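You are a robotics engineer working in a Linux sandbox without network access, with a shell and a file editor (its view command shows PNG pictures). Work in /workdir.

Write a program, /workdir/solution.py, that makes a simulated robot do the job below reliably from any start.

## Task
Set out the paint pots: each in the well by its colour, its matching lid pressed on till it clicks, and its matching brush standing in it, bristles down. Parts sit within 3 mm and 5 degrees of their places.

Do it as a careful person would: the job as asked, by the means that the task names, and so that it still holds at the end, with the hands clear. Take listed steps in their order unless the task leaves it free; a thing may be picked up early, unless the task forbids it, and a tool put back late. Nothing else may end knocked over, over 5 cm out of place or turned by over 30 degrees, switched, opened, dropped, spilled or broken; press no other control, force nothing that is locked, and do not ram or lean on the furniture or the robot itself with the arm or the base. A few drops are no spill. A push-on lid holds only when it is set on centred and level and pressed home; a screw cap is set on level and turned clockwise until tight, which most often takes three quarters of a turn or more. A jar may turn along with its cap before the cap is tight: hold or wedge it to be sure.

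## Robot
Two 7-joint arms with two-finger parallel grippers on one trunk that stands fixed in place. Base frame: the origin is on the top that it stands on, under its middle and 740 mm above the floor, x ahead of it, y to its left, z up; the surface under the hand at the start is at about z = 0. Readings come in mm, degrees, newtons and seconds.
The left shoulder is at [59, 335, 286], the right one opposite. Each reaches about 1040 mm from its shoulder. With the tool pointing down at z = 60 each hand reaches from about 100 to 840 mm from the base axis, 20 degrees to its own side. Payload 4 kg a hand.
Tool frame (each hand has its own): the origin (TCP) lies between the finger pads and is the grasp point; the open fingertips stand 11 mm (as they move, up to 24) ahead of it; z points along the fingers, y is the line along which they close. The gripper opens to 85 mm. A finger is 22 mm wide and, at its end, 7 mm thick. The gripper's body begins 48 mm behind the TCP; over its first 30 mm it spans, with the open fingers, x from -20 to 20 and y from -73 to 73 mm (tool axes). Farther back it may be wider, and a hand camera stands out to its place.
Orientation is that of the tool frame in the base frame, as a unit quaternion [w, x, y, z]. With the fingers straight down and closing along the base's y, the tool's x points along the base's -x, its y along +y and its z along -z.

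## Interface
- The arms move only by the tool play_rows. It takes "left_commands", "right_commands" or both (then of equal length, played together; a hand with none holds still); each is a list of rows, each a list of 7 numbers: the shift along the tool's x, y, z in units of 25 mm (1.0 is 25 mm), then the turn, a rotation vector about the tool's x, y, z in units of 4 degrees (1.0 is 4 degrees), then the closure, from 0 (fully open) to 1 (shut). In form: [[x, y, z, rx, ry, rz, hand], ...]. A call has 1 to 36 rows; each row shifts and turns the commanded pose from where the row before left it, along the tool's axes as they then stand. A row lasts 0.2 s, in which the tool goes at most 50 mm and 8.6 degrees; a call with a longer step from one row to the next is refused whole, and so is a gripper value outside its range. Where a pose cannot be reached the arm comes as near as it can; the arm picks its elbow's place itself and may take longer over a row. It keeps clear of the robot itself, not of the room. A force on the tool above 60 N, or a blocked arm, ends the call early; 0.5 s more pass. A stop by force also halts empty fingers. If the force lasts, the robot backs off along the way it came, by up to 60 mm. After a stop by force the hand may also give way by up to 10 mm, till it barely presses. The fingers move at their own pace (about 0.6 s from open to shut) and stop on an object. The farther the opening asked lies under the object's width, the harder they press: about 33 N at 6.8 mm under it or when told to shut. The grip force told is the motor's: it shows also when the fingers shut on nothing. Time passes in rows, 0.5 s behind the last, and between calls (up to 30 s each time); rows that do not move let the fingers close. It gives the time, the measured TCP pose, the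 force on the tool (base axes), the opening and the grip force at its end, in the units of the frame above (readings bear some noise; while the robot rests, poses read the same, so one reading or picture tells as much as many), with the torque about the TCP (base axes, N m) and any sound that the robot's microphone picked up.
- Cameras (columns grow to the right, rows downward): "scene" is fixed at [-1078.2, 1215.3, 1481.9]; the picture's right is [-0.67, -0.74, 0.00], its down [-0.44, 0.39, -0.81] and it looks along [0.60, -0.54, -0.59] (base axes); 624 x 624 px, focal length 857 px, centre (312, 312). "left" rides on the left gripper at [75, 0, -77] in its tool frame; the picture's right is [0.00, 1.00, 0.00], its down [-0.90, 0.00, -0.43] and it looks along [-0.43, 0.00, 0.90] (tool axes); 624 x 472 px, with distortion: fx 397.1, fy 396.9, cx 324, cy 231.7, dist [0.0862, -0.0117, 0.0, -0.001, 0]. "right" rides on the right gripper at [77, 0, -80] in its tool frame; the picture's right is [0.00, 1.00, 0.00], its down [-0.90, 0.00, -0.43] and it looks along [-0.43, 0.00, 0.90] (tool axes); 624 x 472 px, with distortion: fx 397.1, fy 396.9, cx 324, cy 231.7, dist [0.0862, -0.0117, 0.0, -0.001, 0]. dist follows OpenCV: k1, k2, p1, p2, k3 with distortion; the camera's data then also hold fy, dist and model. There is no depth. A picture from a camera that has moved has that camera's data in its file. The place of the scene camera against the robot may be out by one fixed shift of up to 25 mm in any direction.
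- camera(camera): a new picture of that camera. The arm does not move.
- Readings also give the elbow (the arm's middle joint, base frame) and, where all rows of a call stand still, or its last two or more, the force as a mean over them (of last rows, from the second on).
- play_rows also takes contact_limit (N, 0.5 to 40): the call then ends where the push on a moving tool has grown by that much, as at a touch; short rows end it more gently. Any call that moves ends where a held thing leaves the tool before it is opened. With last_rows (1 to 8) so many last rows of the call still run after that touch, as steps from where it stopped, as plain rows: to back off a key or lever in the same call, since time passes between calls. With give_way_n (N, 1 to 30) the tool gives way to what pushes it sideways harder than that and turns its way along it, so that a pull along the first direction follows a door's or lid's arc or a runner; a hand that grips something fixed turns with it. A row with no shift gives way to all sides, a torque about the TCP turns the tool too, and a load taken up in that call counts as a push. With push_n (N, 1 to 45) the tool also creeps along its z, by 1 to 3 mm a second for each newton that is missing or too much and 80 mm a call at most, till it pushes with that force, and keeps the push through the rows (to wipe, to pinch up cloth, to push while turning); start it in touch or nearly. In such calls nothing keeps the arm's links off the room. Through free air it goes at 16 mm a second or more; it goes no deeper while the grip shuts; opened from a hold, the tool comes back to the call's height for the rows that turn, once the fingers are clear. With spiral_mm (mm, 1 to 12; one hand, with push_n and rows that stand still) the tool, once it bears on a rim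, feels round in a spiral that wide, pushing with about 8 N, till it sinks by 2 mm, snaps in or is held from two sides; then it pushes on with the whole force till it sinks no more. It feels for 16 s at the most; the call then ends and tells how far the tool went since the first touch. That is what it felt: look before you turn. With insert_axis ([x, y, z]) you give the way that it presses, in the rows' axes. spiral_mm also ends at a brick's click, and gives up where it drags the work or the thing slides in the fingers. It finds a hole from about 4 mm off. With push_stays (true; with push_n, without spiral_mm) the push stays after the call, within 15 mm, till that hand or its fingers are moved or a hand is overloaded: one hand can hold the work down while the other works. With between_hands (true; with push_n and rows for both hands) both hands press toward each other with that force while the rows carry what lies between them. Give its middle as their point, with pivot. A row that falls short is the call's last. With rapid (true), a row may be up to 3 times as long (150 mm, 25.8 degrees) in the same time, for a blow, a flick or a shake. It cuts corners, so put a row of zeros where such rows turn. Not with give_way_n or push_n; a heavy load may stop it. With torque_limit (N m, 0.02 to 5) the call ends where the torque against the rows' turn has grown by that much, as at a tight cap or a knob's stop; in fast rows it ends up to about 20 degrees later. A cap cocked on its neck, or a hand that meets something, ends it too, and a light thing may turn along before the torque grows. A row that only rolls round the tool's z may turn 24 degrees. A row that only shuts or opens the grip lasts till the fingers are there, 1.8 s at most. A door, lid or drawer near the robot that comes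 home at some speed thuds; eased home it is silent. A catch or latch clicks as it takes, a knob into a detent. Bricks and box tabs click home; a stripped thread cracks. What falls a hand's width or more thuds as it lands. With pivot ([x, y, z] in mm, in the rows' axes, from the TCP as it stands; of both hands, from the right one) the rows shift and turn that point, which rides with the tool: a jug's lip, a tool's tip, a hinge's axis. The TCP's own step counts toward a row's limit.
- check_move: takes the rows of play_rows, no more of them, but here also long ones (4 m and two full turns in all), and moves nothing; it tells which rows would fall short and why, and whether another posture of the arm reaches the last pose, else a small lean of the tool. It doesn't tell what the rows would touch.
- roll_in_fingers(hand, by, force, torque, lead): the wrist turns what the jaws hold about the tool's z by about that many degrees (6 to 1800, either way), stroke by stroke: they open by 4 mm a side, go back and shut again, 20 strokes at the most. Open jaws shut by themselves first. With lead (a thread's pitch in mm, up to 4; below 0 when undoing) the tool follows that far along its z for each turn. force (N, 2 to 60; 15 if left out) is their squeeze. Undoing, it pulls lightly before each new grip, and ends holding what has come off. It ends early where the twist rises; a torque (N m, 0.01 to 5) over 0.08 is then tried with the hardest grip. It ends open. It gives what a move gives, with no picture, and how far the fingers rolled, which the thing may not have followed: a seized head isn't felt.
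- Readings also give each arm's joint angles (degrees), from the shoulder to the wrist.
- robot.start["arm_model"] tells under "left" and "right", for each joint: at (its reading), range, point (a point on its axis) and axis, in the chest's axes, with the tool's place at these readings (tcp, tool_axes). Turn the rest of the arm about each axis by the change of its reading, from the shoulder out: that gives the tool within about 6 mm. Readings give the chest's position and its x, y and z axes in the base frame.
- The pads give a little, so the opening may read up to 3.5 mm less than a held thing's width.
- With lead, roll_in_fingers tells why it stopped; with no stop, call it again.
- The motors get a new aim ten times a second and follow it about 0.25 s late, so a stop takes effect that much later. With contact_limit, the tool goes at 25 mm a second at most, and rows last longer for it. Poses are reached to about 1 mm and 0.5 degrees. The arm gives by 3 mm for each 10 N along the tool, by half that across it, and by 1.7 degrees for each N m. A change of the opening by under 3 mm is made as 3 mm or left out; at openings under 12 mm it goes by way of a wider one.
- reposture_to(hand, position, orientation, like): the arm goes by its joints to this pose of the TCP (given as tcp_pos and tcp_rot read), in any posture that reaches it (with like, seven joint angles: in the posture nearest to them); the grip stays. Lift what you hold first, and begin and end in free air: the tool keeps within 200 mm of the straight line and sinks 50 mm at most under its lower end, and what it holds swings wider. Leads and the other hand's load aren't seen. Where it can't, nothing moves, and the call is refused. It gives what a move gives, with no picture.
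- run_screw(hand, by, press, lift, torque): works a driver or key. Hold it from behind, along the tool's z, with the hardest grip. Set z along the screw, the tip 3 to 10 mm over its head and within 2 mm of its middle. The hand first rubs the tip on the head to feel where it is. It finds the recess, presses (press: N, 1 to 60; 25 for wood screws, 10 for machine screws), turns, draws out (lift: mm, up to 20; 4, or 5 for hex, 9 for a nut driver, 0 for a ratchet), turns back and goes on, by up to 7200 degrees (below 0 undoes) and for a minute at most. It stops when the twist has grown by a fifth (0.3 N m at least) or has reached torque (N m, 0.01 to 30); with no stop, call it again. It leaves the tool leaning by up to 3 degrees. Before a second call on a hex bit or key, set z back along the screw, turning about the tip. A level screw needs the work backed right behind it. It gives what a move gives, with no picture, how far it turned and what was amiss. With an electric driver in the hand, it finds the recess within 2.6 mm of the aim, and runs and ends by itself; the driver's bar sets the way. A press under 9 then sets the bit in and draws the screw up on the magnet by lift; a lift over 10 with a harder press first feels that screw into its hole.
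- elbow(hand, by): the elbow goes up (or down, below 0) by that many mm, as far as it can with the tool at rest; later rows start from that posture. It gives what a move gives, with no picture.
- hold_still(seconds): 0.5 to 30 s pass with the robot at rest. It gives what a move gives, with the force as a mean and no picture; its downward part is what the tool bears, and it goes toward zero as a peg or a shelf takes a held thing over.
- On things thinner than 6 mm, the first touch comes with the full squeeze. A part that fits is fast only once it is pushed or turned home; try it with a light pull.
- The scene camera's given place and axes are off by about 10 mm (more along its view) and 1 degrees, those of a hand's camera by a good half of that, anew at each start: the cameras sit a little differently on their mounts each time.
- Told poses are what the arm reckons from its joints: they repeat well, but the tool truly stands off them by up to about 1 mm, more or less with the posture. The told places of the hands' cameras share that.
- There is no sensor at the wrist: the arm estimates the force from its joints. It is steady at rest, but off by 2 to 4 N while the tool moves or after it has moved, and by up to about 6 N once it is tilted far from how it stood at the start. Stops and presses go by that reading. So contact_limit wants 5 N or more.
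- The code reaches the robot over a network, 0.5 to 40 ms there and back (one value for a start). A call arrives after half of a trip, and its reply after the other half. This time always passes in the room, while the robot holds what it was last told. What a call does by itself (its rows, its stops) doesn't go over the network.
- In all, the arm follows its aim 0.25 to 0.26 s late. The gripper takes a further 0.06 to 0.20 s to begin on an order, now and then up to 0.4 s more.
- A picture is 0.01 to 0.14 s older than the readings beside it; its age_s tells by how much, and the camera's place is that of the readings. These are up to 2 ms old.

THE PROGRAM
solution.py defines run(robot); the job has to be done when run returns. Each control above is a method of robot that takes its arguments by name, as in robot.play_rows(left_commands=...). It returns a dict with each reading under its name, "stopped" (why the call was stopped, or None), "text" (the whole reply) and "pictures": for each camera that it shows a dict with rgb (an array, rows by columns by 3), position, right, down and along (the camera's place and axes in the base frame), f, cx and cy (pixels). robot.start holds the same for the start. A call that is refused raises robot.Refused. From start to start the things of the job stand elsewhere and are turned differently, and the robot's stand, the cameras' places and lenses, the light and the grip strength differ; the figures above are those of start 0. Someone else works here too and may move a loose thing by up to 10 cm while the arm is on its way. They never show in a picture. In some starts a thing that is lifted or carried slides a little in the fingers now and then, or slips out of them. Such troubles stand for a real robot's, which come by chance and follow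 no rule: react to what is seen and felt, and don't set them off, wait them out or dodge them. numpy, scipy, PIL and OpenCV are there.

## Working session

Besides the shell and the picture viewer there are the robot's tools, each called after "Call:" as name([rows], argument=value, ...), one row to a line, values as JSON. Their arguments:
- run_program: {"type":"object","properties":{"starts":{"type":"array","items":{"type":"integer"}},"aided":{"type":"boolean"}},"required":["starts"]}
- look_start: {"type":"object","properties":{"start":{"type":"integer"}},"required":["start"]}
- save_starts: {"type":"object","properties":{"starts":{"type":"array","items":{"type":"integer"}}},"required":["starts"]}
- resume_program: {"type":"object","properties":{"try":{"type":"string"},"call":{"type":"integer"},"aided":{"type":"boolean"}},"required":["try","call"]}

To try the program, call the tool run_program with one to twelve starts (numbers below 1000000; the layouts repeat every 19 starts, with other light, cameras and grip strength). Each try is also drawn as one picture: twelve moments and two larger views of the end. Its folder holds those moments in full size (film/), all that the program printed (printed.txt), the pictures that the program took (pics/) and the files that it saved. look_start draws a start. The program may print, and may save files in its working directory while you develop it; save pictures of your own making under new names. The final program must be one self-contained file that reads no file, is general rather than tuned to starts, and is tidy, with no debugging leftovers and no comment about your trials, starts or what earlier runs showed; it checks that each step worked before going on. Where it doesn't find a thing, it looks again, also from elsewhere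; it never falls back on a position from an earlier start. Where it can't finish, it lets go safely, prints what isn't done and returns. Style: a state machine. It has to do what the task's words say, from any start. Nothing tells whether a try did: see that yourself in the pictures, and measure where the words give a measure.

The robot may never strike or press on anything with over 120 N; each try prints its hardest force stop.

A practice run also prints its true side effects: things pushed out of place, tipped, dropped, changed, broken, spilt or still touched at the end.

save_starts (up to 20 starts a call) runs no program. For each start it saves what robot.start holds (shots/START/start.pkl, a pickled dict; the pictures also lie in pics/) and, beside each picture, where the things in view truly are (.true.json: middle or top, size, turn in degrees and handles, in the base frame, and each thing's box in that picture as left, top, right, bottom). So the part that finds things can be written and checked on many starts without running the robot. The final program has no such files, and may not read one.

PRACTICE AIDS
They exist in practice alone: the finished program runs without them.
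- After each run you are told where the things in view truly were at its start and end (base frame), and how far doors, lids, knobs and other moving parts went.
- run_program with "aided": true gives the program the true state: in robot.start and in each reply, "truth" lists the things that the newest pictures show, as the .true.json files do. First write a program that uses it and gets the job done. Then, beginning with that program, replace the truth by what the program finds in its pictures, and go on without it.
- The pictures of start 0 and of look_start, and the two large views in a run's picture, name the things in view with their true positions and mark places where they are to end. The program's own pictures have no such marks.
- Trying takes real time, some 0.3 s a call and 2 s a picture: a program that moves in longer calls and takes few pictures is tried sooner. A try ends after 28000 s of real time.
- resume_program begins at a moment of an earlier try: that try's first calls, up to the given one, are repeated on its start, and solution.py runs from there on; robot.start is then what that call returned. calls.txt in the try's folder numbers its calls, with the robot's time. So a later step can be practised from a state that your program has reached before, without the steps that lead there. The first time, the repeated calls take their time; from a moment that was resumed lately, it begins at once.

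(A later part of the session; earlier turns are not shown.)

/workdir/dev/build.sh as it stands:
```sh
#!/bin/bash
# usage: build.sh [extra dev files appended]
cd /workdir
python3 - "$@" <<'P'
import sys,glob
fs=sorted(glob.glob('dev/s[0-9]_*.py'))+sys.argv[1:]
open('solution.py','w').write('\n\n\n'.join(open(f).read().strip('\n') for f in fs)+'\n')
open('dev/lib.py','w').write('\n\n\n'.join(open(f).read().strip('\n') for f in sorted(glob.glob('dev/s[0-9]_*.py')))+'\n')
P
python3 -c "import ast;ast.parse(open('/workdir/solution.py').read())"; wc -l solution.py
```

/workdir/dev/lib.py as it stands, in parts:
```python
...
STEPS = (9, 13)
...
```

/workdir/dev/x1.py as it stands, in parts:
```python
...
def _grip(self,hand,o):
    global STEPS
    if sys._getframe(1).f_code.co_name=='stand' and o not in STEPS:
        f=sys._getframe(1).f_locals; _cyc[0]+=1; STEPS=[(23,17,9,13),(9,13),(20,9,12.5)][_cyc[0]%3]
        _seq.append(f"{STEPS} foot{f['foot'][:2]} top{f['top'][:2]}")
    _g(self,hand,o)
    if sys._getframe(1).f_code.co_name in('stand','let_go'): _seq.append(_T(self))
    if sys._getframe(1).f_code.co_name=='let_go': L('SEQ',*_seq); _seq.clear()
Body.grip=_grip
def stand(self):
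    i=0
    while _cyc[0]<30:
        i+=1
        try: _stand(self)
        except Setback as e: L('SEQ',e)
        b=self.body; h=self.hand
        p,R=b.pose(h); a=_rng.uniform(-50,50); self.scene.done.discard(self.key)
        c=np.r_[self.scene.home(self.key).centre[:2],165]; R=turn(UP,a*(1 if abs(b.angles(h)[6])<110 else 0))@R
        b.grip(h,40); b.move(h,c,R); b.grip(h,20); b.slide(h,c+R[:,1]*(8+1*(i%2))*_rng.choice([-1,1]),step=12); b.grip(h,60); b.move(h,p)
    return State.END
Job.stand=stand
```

```bash
cd /workdir; cat dev/s1_base.py; cat dev/s3_plan.py
```

```text
"""Set out the paint pots: pots into their wells, lids pressed on, brushes stood in them.

The hand cameras are calibrated on the tray and map the table.  Each part is then found, picked
with a grasp that is planned together with its placement, measured in the fingers, placed and
checked.  The state machine that does this is the class Job at the end of the file.
Lengths are in mm and angles in degrees, in the robot's base frame.
"""
from collections import Counter
from contextlib import suppress
from dataclasses import dataclass, field, replace
from enum import Enum, auto
from itertools import combinations, product

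import cv2
import numpy as np
from scipy.sparse.csgraph import dijkstra
from scipy.spatial.transform import Rotation

HANDS = ("left", "right")
KINDS = ("pot", "lid", "brush")
COLOURS = ("red", "yellow", "green", "blue")
UP = np.array([0.0, 0.0, 1.0])

# ---------------------------------------------------------------- dimensions of the paint set

TRAY_TOP, WELL_FLOOR, WELL_RADIUS, WELL_PITCH = 28.0, 8.0, 25.4, 80.0
TRAY_NEAR, TRAY_FAR, TRAY_HALF = -60.0, 40.0, 165.0     # the tray's sides, from the row of wells
DOT_OFFSET, DOT_SIZE = -44.0, (10.5, 17.0)              # the colour spot beside each well
BLOCK_SIZE = (70.0, 320.0, 38.0)
REST_SIZE, REST_PLATE, REST_RAIL = (110.0, 200.0, 26.0), 6.0, 45.0
LEAFLET_HALF, LEAFLET_HIGH, LEAFLET_LEAN, LEAFLET_DEEP = 210.0, 265.0, 125.0, 195.0

# Every part is turned about one axis, which points up when the part is in its place.  It is
# given as cylinders (from, to, radius) along that axis, measured from the part's middle.
SHAPE = {
    "pot": [(-30.0, 30.0, 25.0)],
    "lid": [(9.5, 22.5, 28.3), (-22.5, 9.5, 8.8)],
    "brush": [(-80.0, 80.0, 5.5)],
}
HOME_HEIGHT = {"pot": WELL_FLOOR + 30.0, "lid": WELL_FLOOR + 42.5, "brush": WELL_FLOOR + 90.0}


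# ---------------------------------------------------------------- geometry

def unit(v):
    return v / np.maximum(np.linalg.norm(v, axis=-1, keepdims=True), 1e-9)


def turn(axis, degrees):
    """Rotation matrices about an axis; both arguments may be arrays."""
    vector = np.asarray(axis, float) * np.radians(np.asarray(degrees, float))[..., None]
    return Rotation.from_rotvec(vector.reshape(-1, 3)).as_matrix().reshape(vector.shape[:-1] + (3, 3))


def apply(matrix, vector):
    return np.einsum("...ij,...j->...i", matrix, vector)


def angle(a, b):
    return np.degrees(np.arccos(np.clip(np.sum(unit(a) * unit(b), axis=-1), -1, 1)))


def across(axis):
    """Two unit vectors square to an axis, the first one level."""
    level = np.cross(UP, axis)
    level = unit(level) if np.linalg.norm(level) > 1e-3 else np.array([0.0, 1.0, 0.0])
    return level, np.cross(axis, level)


def swing(a, b):
    """The least rotation that takes direction a to direction b."""
    normal = np.cross(a, b)
    return turn(unit(normal) if np.linalg.norm(normal) > 1e-9 else across(a)[0], angle(a, b))


def tool_axes(yaw, tilt=0.0):
    """Tool axes with level jaws.  At yaw 0 the camera is on the robot's side; tilt lifts it."""
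    return turn(UP, yaw) @ turn([0, 1, 0], tilt) @ np.diag([-1.0, 1.0, -1.0])


def grid(*values):
    """All combinations of the values, one flat array for each."""
    return [g.ravel() for g in np.meshgrid(*values, indexing="ij")]


@dataclass
class Pose:
    """Where a part is: its middle and the direction of its axis."""
    centre: np.ndarray
    axis: np.ndarray

    def at(self, along):
        return self.centre + along * self.axis

    def raised(self, height):
        return Pose(self.centre + height * UP, self.axis)

    def tilt(self):
        return angle(self.axis, UP)

    def seen_from(self, position, axes):
        return Pose(axes.T @ (self.centre - position), axes.T @ self.axis)

    def carried_to(self, position, axes):
        return Pose(position + axes @ self.centre, axes @ self.axis)


def on_table(place, points):
    """Points given in the frame of a thing that stands at place = (x, y, yaw)."""
    return np.asarray(points, float) @ turn(UP, place[2]).T + [place[0], place[1], 0.0]


class Box:
    def __init__(self, place, low, high):
        low, high = np.array(low, float), np.array(high, float)
        self.axes, self.half = turn(UP, place[2]), (high - low) / 2
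        self.centre = on_table(place, (low + high) / 2)
        self.extent = np.abs(self.axes) @ self.half

    def corners(self):
        return self.centre + (np.transpose(grid([-1, 1], [-1, 1], [-1, 1])) * self.half) @ self.axes.T

    def distance(self, points):
        over = np.abs((points - self.centre) @ self.axes) - self.half
        return np.linalg.norm(np.maximum(over, 0), axis=-1) + np.minimum(over.max(axis=-1), 0)


class Wedge(Box):
    """The leaflet: a box cut off by the leaning front sheet, whose foot is at the place."""

    def __init__(self, place):
        super().__init__(place, (0, -LEAFLET_HALF, 0), (LEAFLET_DEEP, LEAFLET_HALF, LEAFLET_HIGH))
        self.foot = on_table(place, (0, 0, 0))
        self.normal = self.axes @ unit(np.array([-LEAFLET_HIGH, 0, LEAFLET_LEAN]))

    def corners(self):
        corners = super().corners()
        return corners + np.outer(np.maximum((corners - self.foot) @ self.normal, 0) / -(self.normal @ self.axes[:, 0]), self.axes[:, 0])

    def distance(self, points):
        return np.maximum(super().distance(points), (points - self.foot) @ self.normal)


class Cylinder:
    def __init__(self, a, b, radius):
        a, b = np.array(a, float), np.array(b, float)
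        self.centre, self.axis, self.radius = (a + b) / 2, unit(b - a), radius
        self.half = np.linalg.norm(b - a) / 2
        self.extent = np.abs(b - a) / 2 + radius

    def distance(self, points):
        offset = points - self.centre
        along = offset @ self.axis
        radial = np.sqrt(np.maximum(np.sum(offset * offset, axis=-1) - along * along, 0)) - self.radius
        axial = np.abs(along) - self.half
        return np.hypot(np.maximum(radial, 0), np.maximum(axial, 0)) + np.minimum(np.maximum(radial, axial), 0)


class Eased:
    """A solid that is taken to be smaller by a margin."""

    def __init__(self, solid, margin):
        self.solid, self.margin, self.centre, self.extent = solid, margin, solid.centre, solid.extent

    def distance(self, points):
        return self.solid.distance(points) + self.margin


def part_solids(kind, pose):
    return [Cylinder(pose.at(a), pose.at(b), r) for a, b, r in SHAPE[kind]]


def part_points(kind, pose):
    """Points all over a part's surface."""
    u, v = across(pose.axis)
    points = []
    for a, b, r in SHAPE[kind]:
        s, t = grid(np.linspace(a, b, int((b - a) / 12) + 2), np.linspace(0, 2 * np.pi, int(r / 2) + 4, endpoint=False))
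        points.append(pose.centre + np.outer(s, pose.axis) + r * (np.outer(np.cos(t), u) + np.outer(np.sin(t), v)))
    return np.vstack(points)


def distance_to(solids, points, reach=30.0):
    """Distance from each point to the nearest solid, cut off at reach (which may be an array)."""
    flat = points.reshape(-1, 3)
    result = np.broadcast_to(reach, points.shape[:-1]).astype(float).ravel()
    for solid in solids:
        near = np.flatnonzero(np.abs(flat[:, 2] - solid.centre[2]) < solid.extent[2] + result)
        for k in (1, 0):
            near = near[np.abs(flat[near, k] - solid.centre[k]) < solid.extent[k] + result[near]]
        if len(near):
            result[near] = np.minimum(result[near], solid.distance(flat[near]))
    return result.reshape(points.shape[:-1])


@dataclass
class Scene:
    """What is known of the table.  Parts are keyed by (kind, colour)."""
    tray: np.ndarray = None
    block: np.ndarray = None
    rest: np.ndarray = None
    leaflet: np.ndarray = None
    table: np.ndarray = field(default_factory=lambda: np.array([[0.0, 720.0], [-480.0, 480.0]]))    # its x and y bounds
    wells: dict = field(default_factory=dict)       # colour -> offset along the row
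    parts: dict = field(default_factory=dict)
    done: set = field(default_factory=set)          # the parts that were seen to be in their places

    def well(self, colour, height):
        return on_table(self.tray, (0, self.wells[colour], height))

    def home(self, key):
        return Pose(self.well(key[1], HOME_HEIGHT[key[0]]), UP)

    def on_top(self, points, margin=0.0):
        return np.all((points[..., :2] > self.table[:, 0] + margin) & (points[..., :2] < self.table[:, 1] - margin), axis=-1)

    def furniture(self):
        """The solids on the table that are not parts."""
        solids = []
        if self.tray is not None:
            solids.append(Box(self.tray, (TRAY_NEAR, -TRAY_HALF, 0), (TRAY_FAR, TRAY_HALF, TRAY_TOP)))
            solids.append(Box(self.tray, (-22, -TRAY_HALF - 20, 0), (2, TRAY_HALF + 20, 6)))
        if self.block is not None:
            x, y, z = BLOCK_SIZE
            solids.append(Box(self.block, (-x / 2, -y / 2, 0), (x / 2, y / 2, z)))
        if self.rest is not None:
            x, y, z = REST_SIZE
            solids.append(Box(self.rest, (-x / 2, -y / 2, 0), (x / 2, y / 2, REST_PLATE)))
            solids += [Box(self.rest, (s - 5, -y / 2, 0), (s + 5, y / 2, z)) for s in (-REST_RAIL, REST_RAIL)]
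        if self.leaflet is not None:
            solids.append(Wedge(self.leaflet))
        return solids

    def part_solids(self, without=()):
        return [solid for key, pose in self.parts.items() if key not in without for solid in part_solids(key[0], pose)]

    def things(self, without=()):
        return self.furniture() + self.part_solids(without)

    def room(self, floor=0.0):
        """The table (up to the height floor), the walls at two of its edges, and the robot's mast."""
        origin, far = (0, 0, 0), 3000
        solids = [Box(origin, (-far, -far, -far), (far, far, floor)),
                  Box(origin, (-far, -far, 0), (far, self.table[1, 0], far)),
                  Box(origin, (self.table[0, 1], -far, 0), (far, far, far)),
                  Cylinder((0, 0, 0), (0, 0, 100), 52), Box(origin, (-105, -35, 60), (65, 35, 115)),
                  Cylinder((0, 0, 100), (-190, 0, 760), 28), Box(origin, (-260, -90, 720), (-40, 90, 1100))]
        if self.leaflet is None:
            solids.append(Box(origin, (440, -far, 0), (far, far, LEAFLET_HIGH + 10)))
        return solids
# ---------------------------------------------------------------- planning of grasps, views and paths

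TRAVEL_HEIGHT = 80.0        # hand and load stay above this between their errands
BACK_OFF = 45.0             # the straight way along the fingers to and from a grasp
SIGHT_LEAN = 19.5           # the lean, against the fingers, of the camera's best line of sight


@dataclass
class Hold:
    """A way to hold a part: where along its axis, how deep in the fingers, and the openings for it."""
    along: float
    depth: float
    cost: float
    width: float        # of the part there
    squeeze: float      # the opening asked for to hold it
    opening: float      # the opening on the way to it and from it


HOLDS = {
    "pot": [Hold(*place, 50, 46, 74) for place in ((20, 0, 0.0), (20, -6, 0.3), (8, -6, 1.0))],
    "lid": [Hold(16, *place, 56.7, 50, 76) for place in ((-4, 0.0), (-9, 0.2), (-14.5, 0.4), (-16, 0.9))],
    "brush": [Hold(*place, 11, 0, 32) for place in ((22, -11, 0.0), (62, -11, 0.6), (0, -11, 0.8), (22, -20, 1.0))],
}
SPARE_HOLDS = {                                         # these serve only to lay a part aside
    "pot": [Hold(along, -6, 1.5, 50, 46, 74) for along in (-8, -20)],
    "lid": [Hold(-12, -10, 3.0, 17.6, 8, 40)],
    "brush": [Hold(along, -20, 1.5, 11, 0, 22) for along in (62, 22, -20, -45)],
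}
LEANS = np.arange(-135, 136, 15)                        # of the fingers against the part's axis
LEAN_COST = {"pot": 1 / 20, "lid": 1 / 15, "brush": 1 / 45}


@dataclass
class Reach:
    """A pose of the TCP at a part, and the free poses (with their postures) from which it is reached."""
    position: np.ndarray
    axes: np.ndarray
    hover: np.ndarray           # for the empty hand
    hover_angles: np.ndarray
    lifted: np.ndarray          # for the hand with the part in it
    lifted_angles: np.ndarray
    cost: float


@dataclass
class Plan:
    hand: str
    hold: Hold
    held: Pose                  # the part in the tool's axes
    pick: Reach
    target: Pose
    cost: float
    aside: bool = False         # whether the target is a stop on the way to the part's place


def held_pose(hold, lean):
    axis = tool_axes(0.0, lean)[2]
    return Pose(-hold.along * axis - hold.depth * UP, axis)


def load_spheres(kind, held):
    points = part_points(kind, held)
    return np.c_[points, np.full(len(points), 1.5)]


def rise_needed(position, axes, spheres):
    """How far each pose has to be raised to bring all spheres to the travel height."""
    lowest = (position[:, None, 2] + axes[:, 2] @ spheres[:, :3].T - spheres[:, 3]).min(axis=1)
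    return np.maximum(TRAVEL_HEIGHT + SOFT_GAP - lowest, 0)


def reaches(arm, kind, hold, held, pose, solids):
    """All ways, cheapest first, in which an arm can hold a part that is at pose and leave it there."""
    level = tool_axes(np.arange(0.0, 360.0, 10.0), np.degrees(np.arctan2(held.axis[0], -held.axis[2])))
    axes = swing(UP, pose.axis) @ level @ swing(held.axis, level[0, 2])
    axes = axes[axes[:, 2, 2] < 0.3]
    if not len(axes):
        return []
    position = pose.centre - axes @ held.centre
    opened, shut = hand_spheres(hold.opening), hand_spheres(hold.width)
    back = position - BACK_OFF * axes[:, :, 2]
    hover = back + np.outer(rise_needed(back, axes, opened), UP)
    lifted = position + np.outer(rise_needed(position, axes, np.vstack([shut, load_spheres(kind, held)])), UP)
    gap = np.full(len(axes), SOFT_GAP)
    for share in (0.0, 1.0, 0.5, 0.25, 0.75):
        for a, b, spheres in ((position, lifted, shut), (position, back, opened), (back, hover, opened)):
            k = np.flatnonzero(gap > 0)
            if not len(k):
                return []
            gap[k] = np.minimum(gap[k], hand_clearance(a[k] + share * (b[k] - a[k]), axes[k], spheres, solids))
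    wrist = opened[opened[:, 2] < -60]
    angles, cost = np.zeros((len(gap), 7)), crowding(gap)
    angles[k], posture_cost = arm.postures(position[k], axes[k], wrist, solids)
    cost[k] += posture_cost
    k = np.flatnonzero(np.isfinite(cost))
    if not len(k):
        return []
    free = []
    for place in (hover[k], lifted[k]):
        above = arm.follow(arm.follow(angles[k], (position[k] + place) / 2, axes[k]), place, axes[k])
        cost[k] += 0.3 * (arm.strain(above) + crowding(arm.clearance(above, wrist, solids)))
        free += [place, above]
    found = [Reach(*row) for row in zip(position[k], axes[k], *free, cost[k]) if np.isfinite(row[-1])]
    return sorted(found, key=lambda reach: reach.cost)


def effort(a, b):
    """The cost of going from one posture to another."""
    return np.abs(a - b).max(axis=-1) / 150


def plan_move(arms, obstacles, kind, holds, pose, targets, limit=np.inf):
    """The cheapest grasp, by either arm, that takes a part from pose to one of the targets (pose, cost)."""
    choices = [(abs(lean) * LEAN_COST[kind] + hold.cost, lean, hold) for lean in LEANS for hold in holds]
    best = None
    for base, lean, hold in sorted(choices, key=lambda choice: choice[0]):
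        held = held_pose(hold, lean)
        for hand, arm in arms.items():
            picks = reaches(arm, kind, hold, held, pose, obstacles[hand]) if base < limit else []
            for target, extra in targets:
                if not picks or base + picks[0].cost + extra > limit:
                    continue
                for place, pick in product(reaches(arm, kind, hold, held, target, obstacles[hand]), picks):
                    cost = base + pick.cost + extra + place.cost + effort(pick.lifted_angles, place.lifted_angles)
                    if cost < limit:
                        best, limit = Plan(hand, hold, held, pick, target, cost), cost
    return best


def viewpoints(arm, target, distance, solids, slants):
    """Postures in which the hand's camera looks at a point: angles, view directions, yaws and costs."""
    yaw, slant = grid(np.arange(0.0, 360.0, 15.0), np.array(slants, float))
    axes = tool_axes(yaw, SIGHT_LEAN - slant)
    direction = -axes @ tool_axes(0.0, SIGHT_LEAN)[2]
    position = target - distance * direction - axes @ CAMERA_PLACE
    angles, cost = arm.postures(position, axes, hand_spheres(FULL_OPENING), solids)
    keep = np.isfinite(cost)
    return angles[keep], direction[keep], yaw[keep], cost[keep]


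def find_path(arm, start, goal, spheres, solids, rng):
    """Postures that lead from start to goal, in straight lines in joint space (None if none is found)."""
    if arm.clearance(goal[None], spheres, solids)[0] < -10:
        return None
    need = min(9.0, arm.clearance(np.array([start, goal]), spheres, []).min()) - 1
    gaps = [arm.clearance(np.array([start, goal]), spheres, [solid]).min() for solid in solids]
    solids = [Eased(solid, max(need + 1 - gap, 0)) for solid, gap in zip(solids, gaps)]

    def free(a, b):
        coarse = np.linspace(a, b, 9)
        tcp, tool, points, _ = arm.forward(coarse)
        marks = np.stack([tcp + 100 * tool[:, :, k] for k in range(3)] + [points[:, 3], points[:, 5]])
        count = int(np.linalg.norm(np.diff(marks, axis=1), axis=2).sum(axis=1).max() / 10) + 2
        return all(arm.clearance(q, spheres, solids).min() >= need for q in (coarse, np.linspace(a, b, count)))

    if free(start, goal):
        return [goal]
    nodes = [np.array([start, goal])]
    tcp, tool, _, _ = arm.forward(nodes[0])
    for height in range(40, 281, 40):
        nodes.append(arm.follow(nodes[-1], tcp + height * UP, tool))
    for spread in (6, 15, 30, 50):
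        ends = np.vstack(nodes[:8])
        mix = rng.random((60, 1))
        nodes.append(mix * ends[0::2][rng.integers(8, size=60)] + (1 - mix) * ends[1::2][rng.integers(8, size=60)]
                     + rng.normal(0, spread, (60, 7)))
    nodes = np.vstack(nodes + [STOWED])
    good = (arm.clearance(nodes, spheres, solids) >= need) & np.isfinite(arm.strain(nodes))
    good[:2] = True
    nodes = nodes[good]
    tcp = arm.forward(nodes)[0]
    length = (np.linalg.norm(nodes[:, None] - nodes, axis=2) + np.linalg.norm(tcp[:, None] - tcp, axis=2) / 5 + 15)
    checked = set()
    for _ in range(400):
        total, previous = dijkstra(length, indices=1, return_predecessors=True)
        if not np.isfinite(total[0]):
            break
        route = [0]
        while route[-1] != 1:
            route.append(previous[route[-1]])
        for a, b in zip(route, route[1:]):
            if (a, b) not in checked and not free(nodes[a], nodes[b]):
                length[a, b] = length[b, a] = 0
                break
            checked.add((a, b))
        else:
            return list(nodes[route[1:]])
    return None


def short_legs(arm, start, goal, longest):
    """Cuts a line in joint space into legs along which the TCP hardly strays from a straight line."""
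    tcp = arm.forward(np.linspace(start, goal, 9))[0]
    strays = np.linalg.norm(tcp - np.linspace(tcp[0], tcp[-1], 9), axis=1).max()
    if strays < 120 and tcp[:, 2].min() > tcp[[0, -1], 2].min() - 30 and np.abs(goal - start).max() < longest:
        return [goal]
    middle = (start + goal) / 2
    return short_legs(arm, start, middle, longest) + short_legs(arm, middle, goal, longest)
```

```bash
cd /workdir; python3 - <<'E'
s=open('dev/x1.py').read()
s=s.replace("""    if sys._getframe(1).f_code.co_name=='stand' and o not in STEPS:""","""    if sys._getframe(1).f_code.co_name=='stand' and 'foot' in sys._getframe(1).f_locals and o not in STEPS:""")
s=s.replace("def stand(self):","def stand_x(self):").replace("Job.stand=stand","Job.stand=stand_x")
open('dev/x1.py','w').write(s)
E
dev/build.sh dev/dbg.py dev/res.py dev/x1.py; tail -30 runs/017_start214/log.txt | cut -c1-250
```

```text
2008 solution.py
  #684 t1105 repo l  [360.5 328.5 634.9] F [-0.5 -0.4 -0.9] w 31.6 0.1 
  #685 t1108 repo r  [ 310.3 -119.9  221.7] F [ 1.7 -0.2  1.1] w 85.2 0.1 
  #686 t1109 play r  [ 310.5 -119.9  222.1] F [1.5 0.  1.2] w 85.2 0.0 
   register 688 [-1.1 -1.1  0.3]
   seated ('brush', 'green') pics [688] at [ 303.7 -119.2   97.9] ax [-5.9  0.4 57. ] moved [-6.7  0.9 -0.1] 5.9 score 0.76 ERR [-0.3 -0.2 -0.1] tilt 7
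   seated ('brush', 'green') pics [688] at [ 303.2 -118.9   97.8] ax [-5.9  0.4 57. ] moved [-3.   1.2 -0.1] 2.9 score 0.89 ERR [-0.8  0.1 -0.2] tilt 7
  #689 t1113 repo r  [ 360.5 -328.9  634.6] F [ 0.7 -0.9  1.3] w 85.2 0.1 
  #690 t1115 repo l  [453.8  96.3 460.2] F [ 0.1 -0.6 -0.8] w 31.6 0.0 
  #691 t1117 repo l  [ 310.3 -119.9  222.2] F [ 0.8  1.1 -1.6] w 31.6 0.0 
  #692 t1120 play l  [ 310.2 -119.9  222.1] F [ 0.7  0.6 -0.8] w 52.4 0.0 
   register 694 [0.4 1.1 0.3]
   seated ('brush', 'green') pics [688, 694] at [ 304.2 -119.2   98. ] ax [-6.6  0.7 56.9] moved [-2.   0.9  0.1] 3.6 score 0.93 ERR [ 0.2 -0.2 -0. ] tilt 7
  #695 t1122 repo l  [ 310.9 -120.5  221.8] F [ 0.4  0.7 -2. ] w 52.4 0.0 
  #696 t1123 play l  [ 310.9 -120.4  221.7] F [ 0.3  0.7 -2. ] w 52.4 0.2 
   register 698 [0.4 1.6 0.2]
   seated ('brush', 'green') pics [688, 694, 698] at [ 304.2 -119.2   98. ] ax [-6.5  0.7 56.9] moved [-2.   0.9  0.1] 3.6 score 0.95 ERR [ 0.2 -0.2 -0. ] tilt 7
  #699 t1125 play l  [ 311.3 -122.   221.9] F [ 0.8  0.8 -1.6] w 52.4 0.1 
  #700 t1126 play l  [ 311.5 -121.8  221.8] F [ 0.7  0.9 -1.6] w 52.4 0.1 
  #701 t1129 play l {'contact_limit': 6} [ 311.  -121.7  149.9] F [ 0.6  0.  -0.2] w 52.4 0.0 
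  #702 t1131 play l  [ 311.1 -121.6  149.7] F [ 0.5  0.1 -0.2] w 10.8 17.8 
  #703 t1132 play l  [ 311.1 -121.6  149.6] F [ 0.5  0.1 -0.3] w 12.7 0.0 
  #704 t1133 play l  [ 311.1 -121.5  149.6] F [ 0.6  0.1 -0.2] w 52.7 0.1 
SEQ (9, 13) foot[ 2.9 -0.1] top[-15.3   2. ] -6,1t7 2,0t1 2,-1t0 2,-1t0
  #705 t1134 play l  [ 311.3 -121.8  195. ] F [-0.2  0.  -1. ] w 52.7 0.1 
   AFTER stand 2,-1t0
  #707 t1136 play l  [ 311.1 -121.4  222.4] F [-0.7  0.5 -2.6] w 52.7 0.0 
  #708 t1137 repo l  [ 310.2 -120.1  221.8] F [ 0.  -0.3 -1.4] w 52.7 0.0 
  #709 t1138 play l  [ 310.3 -120.1  221.8] F [ 0.  -0.4 -1.3] w 52.7 0.1 
   register 711 [0.6 1.2 0.1]
   seated ('brush', 'green') pics [711] at [ 312.1 -120.1   97.9] ax [-0.1 -0.2 57.3] moved [ 1.7  0.  -0.1] 0.2 score 0.85 ERR [ 0.1  0.9 -0.1] tilt 0
```

Call:
resume_program(try="runs/016_start214", call=676, aided=true)

```text
start 214: the program ran to its end; ended at 2279 s after 916 calls; force stops 0; side effects: none; picture: runs/018_start214/film.png
truly, at the start (base frame, mm): red paint pot middle [387.0, 145.0, 30.0], turned 162.0 degrees; red chubby brush middle [188.0, -423.0, 24.0], turned -122.0 degrees; yellow paint pot middle [237.0, 248.0, 30.0], turned -31.0 degrees; yellow chubby brush middle [267.0, -295.0, 24.0], turned -122.0 degrees; green paint pot middle [247.0, 365.0, 30.0], turned 46.0 degrees; green chubby brush middle [214.0, -380.0, 24.0], turned -122.0 degrees; blue chubby brush middle [240.0, -339.0, 24.0], turned -122.0 degrees; red funnel lid middle [384.0, -9.0, 28.0], turned -113.0 degrees; yellow funnel lid middle [384.0, -142.0, 28.0], turned 6.0 degrees; green funnel lid middle [493.0, 61.0, 20.0], turned -139.0 degrees; blue funnel lid middle [476.0, -71.0, 28.0], turned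 -35.0 degrees; leaflet middle [666.0, -146.0, 133.0], turned -91.0 degrees; lid block middle [430.0, -80.0, 19.0], turned -90.0 degrees; brush rest middle [227.0, -359.0, 13.0], turned -122.0 degrees
truly, at the end (base frame, mm): red paint pot middle [310.0, 40.0, 38.0], turned 20.0 degrees; red chubby brush middle [310.0, 41.0, 98.0], turned -43.0 degrees; yellow paint pot middle [310.0, -40.0, 38.0], turned -12.0 degrees; yellow chubby brush middle [310.0, -41.0, 98.0], turned 125.0 degrees; green paint pot middle [310.0, -120.0, 38.0], turned 66.0 degrees; green chubby brush middle [307.0, -127.0, 98.0], turned 84.0 degrees; blue paint pot middle [310.0, -200.0, 38.0], turned 98.0 degrees; blue chubby brush middle [241.0, -336.0, 24.0], turned -122.0 degrees; red funnel lid middle [310.0, 40.0, 50.0], turned -103.0 degrees; yellow funnel lid middle [310.0, -40.0, 50.0], turned -16.0 degrees; green funnel lid middle [310.0, -120.0, 50.0], turned -156.0 degrees; blue funnel lid middle [310.0, -200.0, 50.0], turned -46.0 degrees
Not done: green brush, blue brush
```

```bash
cd /workdir; grep SEQ runs/018_start214/log.txt | sort | cut -c1-200
```

```text
SEQ (20, 9, 12.5) foot[ 0.8 -0.2] top[-7.9 -4.8] -3,-3t3 4,2t3 2,0t1 1,0t0 1,0t0
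SEQ (20, 9, 12.5) foot[ 2.8 -0.5] top[-14.6   4. ] -6,2t6 2,-1t0 1,0t0 1,0t0 -5,-2t5
SEQ (20, 9, 12.5) foot[-0.1  0.8] top[ 8.5 -3.2] 4,-1t3 1,1t1 0,0t1 0,2t1 1,3t1
SEQ (20, 9, 12.5) foot[0.1 0.4] top[-3.6  2.1] -1,1t1 -1,1t1 1,0t0 2,3t2 2,3t2
SEQ (20, 9, 12.5) foot[0.5 0.9] top[-3.9 -9.5] -1,-4t4 0,-1t1 0,1t0 0,1t0 1,1t0
SEQ (20, 9, 12.5) foot[2.1 1.4] top[-10.5  -7.8] -4,-4t5 -3,3t4 -1,5t4 -2,5t5 -3,6t7
SEQ (20, 9, 12.5) foot[2.3 0.1] top[-14.   -2.4] -6,-1t6 3,0t1 2,0t0 2,0t0 3,0t1
SEQ (20, 9, 12.5) foot[2.5 0.6] top[-15.   -2.1] -6,-1t6 1,0t0 2,0t0 2,0t0 1,0t0
SEQ (20, 9, 12.5) foot[2.7 1.5] top[-13.  -10.1] -5,-4t7 2,1t0 2,1t0 2,1t0 0,0t1
SEQ (20, 9, 12.5) foot[3.3 1.5] top[-14.2 -12. ] -5,-5t8 2,1t0 3,1t0 2,1t0 1,0t0
SEQ (23, 17, 9, 13) foot[ 1.6 -0. ] top[-12.2  -2.9] -5,-2t5 4,0t3 4,0t3 2,0t0 2,-1t0 2,0t0
SEQ (23, 17, 9, 13) foot[ 2.  -1.9] top[-8.5 13.3] -3,6t7 -5,-1t5 -2,-3t3 -3,-4t4 -4,-3t5 -4,-3t5
SEQ (23, 17, 9, 13) foot[-0.1  0.9] top[1.2 4.3] 1,3t1 1,3t1 1,3t1 1,2t0 0,2t0 0,2t0
SEQ (23, 17, 9, 13) foot[0.  0.5] top[2.9 4.6] 2,3t2 2,3t2 2,3t2 1,1t0 1,1t0 0,4t2
SEQ (23, 17, 9, 13) foot[0.3 1. ] top[ 4.5 -8.7] 3,-4t4 -1,4t3 1,-1t1 0,0t1 1,0t0 2,-3t2
SEQ (23, 17, 9, 13) foot[0.4 0.1] top[6.8 4.2] 4,2t3 4,2t3 1,0t1 2,0t0 1,0t0 -1,-1t2
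SEQ (23, 17, 9, 13) foot[0.6 1.7] top[ -4.2 -11.6] -2,-5t5 4,-3t4 4,1t3 4,-1t3 5,-1t4 5,-1t4
SEQ (23, 17, 9, 13) foot[0.9 0.2] top[ 5.4 -1.5] 4,-1t2 4,-1t2 0,1t1 2,0t0 1,0t0 4,-1t3
SEQ (23, 17, 9, 13) foot[1.2 0.6] top[4.2 3. ] 3,2t2 3,2t2 3,2t2 2,1t0 2,1t0 2,1t0
SEQ (23, 17, 9, 13) foot[2.  1.6] top[-11.   -6.6] -4,-4t5 2,-1t1 1,0t1 3,1t1 2,1t0 1,0t1
SEQ (9, 13) foot[ 0.7 -0.2] top[ 3.5 -4.4] 2,-3t2 1,-1t0 -1,-2t2 -3,-3t3
SEQ (9, 13) foot[-0.4  0.6] top[ 8.9 -2.9] 5,-1t4 0,0t0 1,1t0 4,-1t3
SEQ (9, 13) foot[0.  0.4] top[ 7.8 -2.8] 4,-1t3 1,0t0 1,1t0 -1,1t1
SEQ (9, 13) foot[0.3 0.5] top[-0.   6.8] 0,4t2 0,0t0 0,1t0 -1,-4t4
SEQ (9, 13) foot[0.7 0.3] top[5.  3.4] 3,2t2 2,1t1 1,1t0 1,1t0
SEQ (9, 13) foot[1.2 0.7] top[-3.  -2.7] -1,-1t2 2,1t0 2,1t0 2,1t0
SEQ (9, 13) foot[1.9 0.4] top[-10.2  -6.6] -4,-3t5 3,0t1 2,0t0 -6,-1t6
SEQ (9, 13) foot[2.  0.6] top[-11.   -9.6] -4,-4t6 2,1t0 2,1t0 -5,-5t8
SEQ (9, 13) foot[2.9 0. ] top[-15.3   1.9] -6,1t7 1,0t1 2,0t0 2,-1t0
SEQ (9, 13) foot[3.6 0.5] top[-18.   -5.8] -7,-3t8 2,0t0 2,1t0 2,0t0
SEQ -6,1t7
```

```bash
cd /workdir; sed -n 1,290p dev/s4_vision.py
```

```text
# ---------------------------------------------------------------- pictures, and fitting outlines to them

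RED, YELLOW, GREEN, BLUE, WOOD, WHITE, TABLE, OTHER = range(8)
HOLLOW = -1         # not a colour: an opening, which is darker than what is round it


def classify(rgb):
    """A label for each pixel of a picture that is scaled so that the table top is (1, 1, 1)."""
    hue, saturation, value = cv2.split(cv2.cvtColor(cv2.GaussianBlur(rgb, (0, 0), 0.8), cv2.COLOR_RGB2HSV))
    hue = (hue + 30) % 360 - 30
    labels = np.full(hue.shape, OTHER, np.uint8)
    labels[(saturation < 0.15) & (value > 0.35) & (value < 1.6)] = TABLE
    labels[(saturation < 0.26) & (saturation > 0.06) & (value > 1.2) & (hue > -10) & (hue < 70)] = WHITE
    labels[(saturation > 0.26) & (hue > 13) & (hue < 38) & (value > 0.2)] = WOOD
    for label, low, high, least in ((RED, -20, 11, 0.45), (YELLOW, 36.5, 60, 0.66), (GREEN, 64, 138, 0.3), (BLUE, 218, 256, 0.3)):
        labels[(hue > low) & (hue < high) & (saturation > least) & (value > 0.06)] = label
    return labels


def table_colour(rgb):
    pixels = rgb[:280:4, ::4].reshape(-1, 3).astype(float)
    return np.median(pixels[pixels.min(axis=1) > 0.7 * pixels.max(axis=1)], axis=0)


def sample(image, pixels):
    pixels = pixels.astype(np.float32)
    return cv2.remap(image, pixels[..., 0], pixels[..., 1], cv2.INTER_LINEAR)


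def in_sight(eye, points, solids):
    """Whether the way from each point to the eye is free of the solids."""
    way = points[..., None, :] + np.geomspace(0.008, 0.85, 24)[:, None] * (eye - points)[..., None, :]
    return distance_to(solids, way, 1.0).min(axis=-1) > -1


@dataclass
class Piece:
    """A convex piece of a thing, with the label of its colour.  A mark lies on the thing's surface."""
    points: np.ndarray
    label: int = None
    mark: bool = False
    cone: float = 180.0         # it can be seen from within this angle of the thing's axis
    reach: float = np.inf       # a faint edge is looked for within so many pixels only


class Camera:
    """What is learnt of a hand's camera: its colour cast, and how it sits off its told place."""

    def __init__(self):
        self.grey = None
        self.error = np.zeros(6)


class Picture:
    def __init__(self, shot, camera, tcp, tool, opening, arms=()):
        if camera.grey is None:
            camera.grey = table_colour(shot["rgb"])
        self.camera, self.tcp, self.tool, self.arms = camera, tcp, tool, list(arms)
        self.told = np.array(shot["position"]), np.array([shot["right"], shot["down"], shot["along"]])
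        self.focal, self.middle = np.array([shot["f"], shot.get("fy", shot["f"])]), np.array([shot["cx"], shot["cy"]])
        matrix = np.array([[self.focal[0], 0, shot["cx"]], [0, self.focal[1], shot["cy"]], [0, 0, 1]])
        lens = np.array(shot.get("dist", np.zeros(5)), float)
        self.rgb = cv2.undistort((shot["rgb"] / camera.grey).astype(np.float32), matrix, lens)
        self.frame = cv2.undistort(np.ones(self.rgb.shape[:2], np.float32), matrix, lens) > 0.99
        self.labels, self.opening = classify(self.rgb), opening
        self.settle()

    def placed(self, error):
        position, axes = self.told
        return position + error[:3] @ axes, turn(error[3:], 1.0).T @ axes

    def settle(self):
        """Takes up the camera's latest calibration, and marks what the fingers leave clear."""
        self.position, self.axes = self.placed(self.camera.error)
        self.clear = self.frame.copy()
        tip, y = fingertip(self.opening), self.opening / 2
        for side in (-1, 1):
            for corners in (grid([-12.0, 12.0], [y - 0.5, y + 9], [tip + 1.5, tip - 40]),
                            grid([-10.0, 10.0], [y + 5, y + 16], [tip - 4, tip - 40]),
                            grid([-16.0, 16.0], [y, y + 34], [tip - 36, tip - 56])):
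                self.clear &= ~self.region([self.tcp + (np.transpose(corners) * [1, side, 1]) @ self.tool.T], 1)

    def project(self, local):
        """Pixels of points that are given in the camera's axes."""
        return local[..., :2] / np.maximum(local[..., 2:], 5.0) * self.focal + self.middle

    def pixels(self, points):
        return self.project((points - self.position) @ self.axes.T)

    def at_height(self, pixels, height):
        rays = np.append((pixels - self.middle) / self.focal, np.ones(np.shape(pixels)[:-1] + (1,)), axis=-1) @ self.axes
        return self.position + rays * ((height - self.position[2]) / np.minimum(rays[..., 2], -1e-3))[..., None]

    def shows(self, pixels):
        column, row = np.moveaxis(np.round(pixels).astype(int), -1, 0)
        inside = (column > 1) & (column < self.clear.shape[1] - 2) & (row > 1) & (row < self.clear.shape[0] - 2)
        return inside & self.clear[row * inside, column * inside]

    def region(self, bodies, grow=0):
        """The pixels that convex bodies cover."""
        mask = np.zeros(self.labels.shape, np.uint8)
        for points in bodies:
            local = (points - self.position) @ self.axes.T
            front, behind = local[local[:, 2] > 10], local[local[:, 2] <= 10][:, None]
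            cuts = behind + (front - behind) * (10 - behind[..., 2:]) / (front - behind)[..., 2:]
            if len(front):
                pixels = self.project(np.vstack([front, cuts.reshape(-1, 3)]))
                cv2.fillConvexPoly(mask, cv2.convexHull(np.round(pixels * 4).astype(np.int32)), 1, shift=2)
        return cv2.dilate(mask, np.ones((2 * grow + 1, 2 * grow + 1), np.uint8)) > 0

    def outline(self, pieces, origin, rotation, solids):
        """For each piece, the points of its outline that can be seen, with their pixels and normals."""
        pieces = [q for q in pieces if angle(-origin - rotation @ q.points.mean(axis=0), rotation[:, 2]) <= q.cone]
        hulls = []
        for piece in pieces:
            pixels = self.project(origin + piece.points @ rotation.T)
            order = cv2.convexHull(pixels.astype(np.float32), returnPoints=False)[:, 0]
            sides = np.roll(pixels[order], -1, axis=0) - pixels[order]
            hulls.append((piece.points[order], pixels[order], sides, unit(sides[:, ::-1] * [1, -1])))
        for piece, (corners, _, sides, normals) in zip(pieces, hulls):
            ends = np.cumsum(np.minimum(np.linalg.norm(sides, axis=1), 500) + 1e-6)
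            place = np.interp(np.arange(0, ends[-1] - 1, max(3.0, ends[-1] / 150)), np.r_[0, ends], np.arange(len(ends) + 1))
            k, share = place.astype(int), place[:, None] % 1
            points = corners[k] * (1 - share) + corners[(k + 1) % len(corners)] * share
            local = origin + points @ rotation.T
            pixels = self.project(local)
            keep = (local[:, 2] > 20) & self.shows(pixels - 3 * normals[k]) & self.shows(pixels + 3 * normals[k])
            for other, (_, around, _, outward) in zip(pieces, hulls):
                if other is not piece and not piece.mark:
                    keep &= (pixels @ outward.T - np.sum(around * outward, axis=1)).max(axis=1) > 3
            keep[keep] = in_sight(self.position, self.position + local[keep] @ self.axes, [*solids, *self.arms])
            yield piece, points[keep], pixels[keep], normals[k][keep]

    def edges(self, pieces, origin, rotation, reach, solids):
        """Looks along each outline's normals for its edge: points, edge pixels, normals, and which were found."""
        steps = np.arange(-reach - 5, reach + 5.1, 0.5)
        nearness = (np.abs(steps) <= reach) * (1 - 0.15 * np.abs(steps) / reach)
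        result = [(np.zeros((0, 3)), np.zeros((0, 2)), np.zeros((0, 2)), np.zeros(0, bool))]
        for piece, points, pixels, normals in self.outline(pieces, origin, rotation, solids):
            if not len(points) or reach > piece.reach:
                continue
            line, rows = pixels[:, None] + steps[:, None] * normals[:, None], np.arange(len(points))
            colours = sum(sample(self.rgb, line + k * normals[:, None, ::-1] * [1, -1]) for k in (-1.3, 0, 1.3)) / 3
            slope = np.roll(colours, 2, axis=1) - np.roll(colours, -2, axis=1)
            least = 0.02 + 0.06 * np.linalg.norm(colours[:, len(steps) // 2], axis=1)
            strength = (-1.7 * slope.mean(axis=2) if piece.label == HOLLOW else np.linalg.norm(slope, axis=2)) * nearness
            found = strength.max(axis=1) > least
            if piece.label not in (None, HOLLOW):
                # The edge of the piece's colour is taken.  Where there is none, as before a thing of the
                # same colour or where the surface mirrors its surroundings, any edge close by will do.
                member = np.float32(self.labels == piece.label)
                found &= (reach <= 5) & (sample(member, pixels[:, None] - [[4], [8], [14]] * normals[:, None]).max(axis=1) > 0.5)
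                member = sample(member + np.float32(0.5) * ((self.labels <= BLUE) & (piece.label > BLUE)), line)
                contrast = sum(np.roll(member, k, axis=1) - np.roll(member, -k, axis=1) for k in (2, 4, 6)) / 3
                best = (contrast * nearness).argmax(axis=1)
                inner, outer = colours[rows, best - 5], colours[rows, best + 5]
                step = inner - outer                    # less most of what mere shading can do
                step -= 0.7 * unit(inner) * np.sum(unit(inner) * step, axis=1, keepdims=True)
                coloured = contrast[rows, best] > 0.6
                strength[coloured] = (np.einsum("nkc,nc->nk", slope, step) * (np.abs(steps - steps[best, None]) <= 2.5))[coloured]
                found |= coloured
            best = np.clip(strength.argmax(axis=1), 1, len(steps) - 2)
            before, peak, after = (strength[rows, best + k] for k in (-1, 0, 1))
            shift = steps[best] + 0.25 * np.clip((after - before) / np.maximum(2 * peak - before - after, 1e-6), -1, 1)
            edge = pixels + shift[:, None] * normals
            result.append((points, edge, normals, found & self.shows(edge + 2 * normals)))
        return [np.concatenate(column) for column in zip(*result)]


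def fit(pictures, pieces, view, start, spread, ranges, solids=()):
    """Fits a thing's outline to pictures.  view(x, picture) gives the thing's origin and axes in the camera's.

    x is held near start by spread; ranges are the search ranges of the rounds in pixels.  Returns x
    and, for each picture, how many outline points it shows and how many of those lie on an edge.
    """
    size, count = len(start), len(pictures)
    sway = 0.7 if count > 1 else 1e-3           # each picture's told place is a little off
    start, spread = np.r_[start, np.zeros(3 * count)], np.r_[spread, np.full(3 * count, sway)]

    def seen(x, k):
        origin, rotation = view(x[:size], pictures[k])
        return origin + x[size + 3 * k:size + 3 * k + 3], rotation

    def misses(x, k):
        points, edge, normals, found = edges[k]
        origin, rotation = seen(x, k)
        return np.sum((pictures[k].project(origin + points[found] @ rotation.T) - edge[found]) * normals[found], axis=1)

    x, nudges = start.copy(), np.eye(len(start)) * 0.01
    for reach in ranges:
        edges = [pictures[k].edges(pieces, *seen(x, k), reach, solids) for k in range(count)]
        for scale in (reach / 2, reach / 4, reach / 4):
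            normal, gradient = np.diag(2.0 / spread ** 2), 2.0 * (x - start) / spread ** 2
            for k in range(count):
                free = np.r_[:size, size + 3 * k:size + 3 * k + 3]
                miss = misses(x, k)
                rate = np.array([misses(x + nudges[j], k) - miss for j in free]) / 0.01
                weighted = rate / (1 + (miss / scale) ** 2)
                normal[np.ix_(free, free)] += weighted @ rate.T
                gradient[free] += weighted @ miss
            x = x - np.linalg.solve(normal, gradient)
    return x[:size], np.array([(len(edges[k][0]), np.sum(np.abs(misses(x, k)) < 1.3)) for k in range(count)]).reshape(-1, 2)


def in_camera(position, axes, origin, rotation):
    return axes @ (origin - position), axes @ rotation


def standing(place, picture):
    return in_camera(picture.position, picture.axes, np.r_[place[:2], 0.0], turn(UP, place[2]))


def ring(height, radius, middle=(0.0, 0.0)):
    t = np.linspace(0, 2 * np.pi, 48, endpoint=False)
    return np.c_[np.c_[np.cos(t), np.sin(t)] * radius + middle, np.full(len(t), height)]


def cuboid(xs, ys, zs):
    return np.transpose(grid(xs, ys, zs)).astype(float)


def blobs(mask, least):
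    count, labels, stats, _ = cv2.connectedComponentsWithStats(mask.astype(np.uint8))
    return [np.argwhere(labels == k)[:, ::-1] for k in range(1, count) if stats[k, cv2.CC_STAT_AREA] >= least]


# ---------------------------------------------------------------- the tray and the other furniture

def dots(scene):
    return [Piece(ring(TRAY_TOP, DOT_SIZE, (DOT_OFFSET, y)), COLOURS.index(c), True) for c, y in scene.wells.items()]


def openings(kind, height=0.0, middle=(0.0, 0.0)):
    """The marks on an upright part: a pot's opening, or the hole and the mouth of a lid's funnel."""
    circles = {"pot": [(30.2, 22.8, HOLLOW, 75, np.inf)], "lid": [(11.6, 7.3, HOLLOW, 42, np.inf), (22.5, 18.8, None, 70, 5)]}
    return [Piece(ring(height + along, radius, middle), label, True, cone, reach)
            for along, radius, label, cone, reach in circles.get(kind, [])]


def tray_marks(scene):
    """The marks on the tray that can be seen, with the openings of the parts that are set in it."""
    marks = dots(scene) + [Piece(cuboid([TRAY_NEAR, TRAY_FAR], [-TRAY_HALF, TRAY_HALF], [TRAY_TOP]), None, True)]
    for colour, y in scene.wells.items():
        top = next((kind for kind in KINDS[::-1] if (kind, colour) in scene.done), None)
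        if top is None:
            marks.append(Piece(ring(TRAY_TOP, WELL_RADIUS, (0, y)), None, True))
        else:
            marks += openings(top, HOME_HEIGHT[top], (0, y))
    return marks


def find_tray(picture, scene):
    """Looks for four colour spots in a row, and notes the tray's place and which well is which."""
    spots = []
    for label in range(4):
        for blob in blobs((picture.labels == label) & picture.clear, 100):
            points = picture.at_height(blob, TRAY_TOP)[:, :2]
            if np.all(np.abs(2 * np.sqrt(np.linalg.eigvalsh(np.cov(points.T))) - DOT_SIZE) < 5):
                spots.append((label, points.mean(axis=0)))
    offsets = (np.arange(4) - 1.5) * WELL_PITCH
    for row in combinations(sorted(spots, key=lambda spot: spot[1][1]), 4):
        labels, points = [spot[0] for spot in row], np.array([spot[1] for spot in row])
        middle, direction = points.mean(axis=0), unit(points[-1] - points[0])
        if len(set(labels)) == 4 and np.abs(points - middle - np.outer(offsets, direction)).max() < 10:
            place = np.r_[middle, np.degrees(np.arctan2(-direction[0], direction[1]))]
            scene.tray = np.r_[on_table(place, (-DOT_OFFSET, 0, 0))[:2], place[2]]
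            scene.wells = {COLOURS[label]: y for label, y in zip(labels, offsets)}
            return True
    return False


def calibrate(pictures, scene, tray_spread):
    """Fits the tray's place and one camera's error to its pictures.  Returns the share of edges that agree."""
    def view(x, picture):
        return in_camera(*picture.placed(x[3:]), np.r_[x[:2], 0.0], turn(UP, x[2]))

    camera, spread = pictures[0].camera, np.r_[tray_spread, 6, 6, 6, 0.7, 0.7, 0.7]
    x, _ = fit(pictures, dots(scene), view, np.r_[scene.tray, camera.error], spread, (28, 14, 7))
    x, support = fit(pictures, tray_marks(scene), view, x, spread, (4, 3, 2, 2))
    scene.tray, camera.error = x[:3], x[3:]
    for picture in pictures:
        picture.settle()
    return support[:, 1] / np.maximum(support[:, 0], 1)


def register(picture, scene, solids):
    """Shifts a picture's place so that it shows the tray where the tray is.  Returns the shift."""
    def view(x, _):
        return in_camera(picture.position + x, picture.axes, np.r_[scene.tray[:2], 0.0], turn(UP, scene.tray[2]))
```

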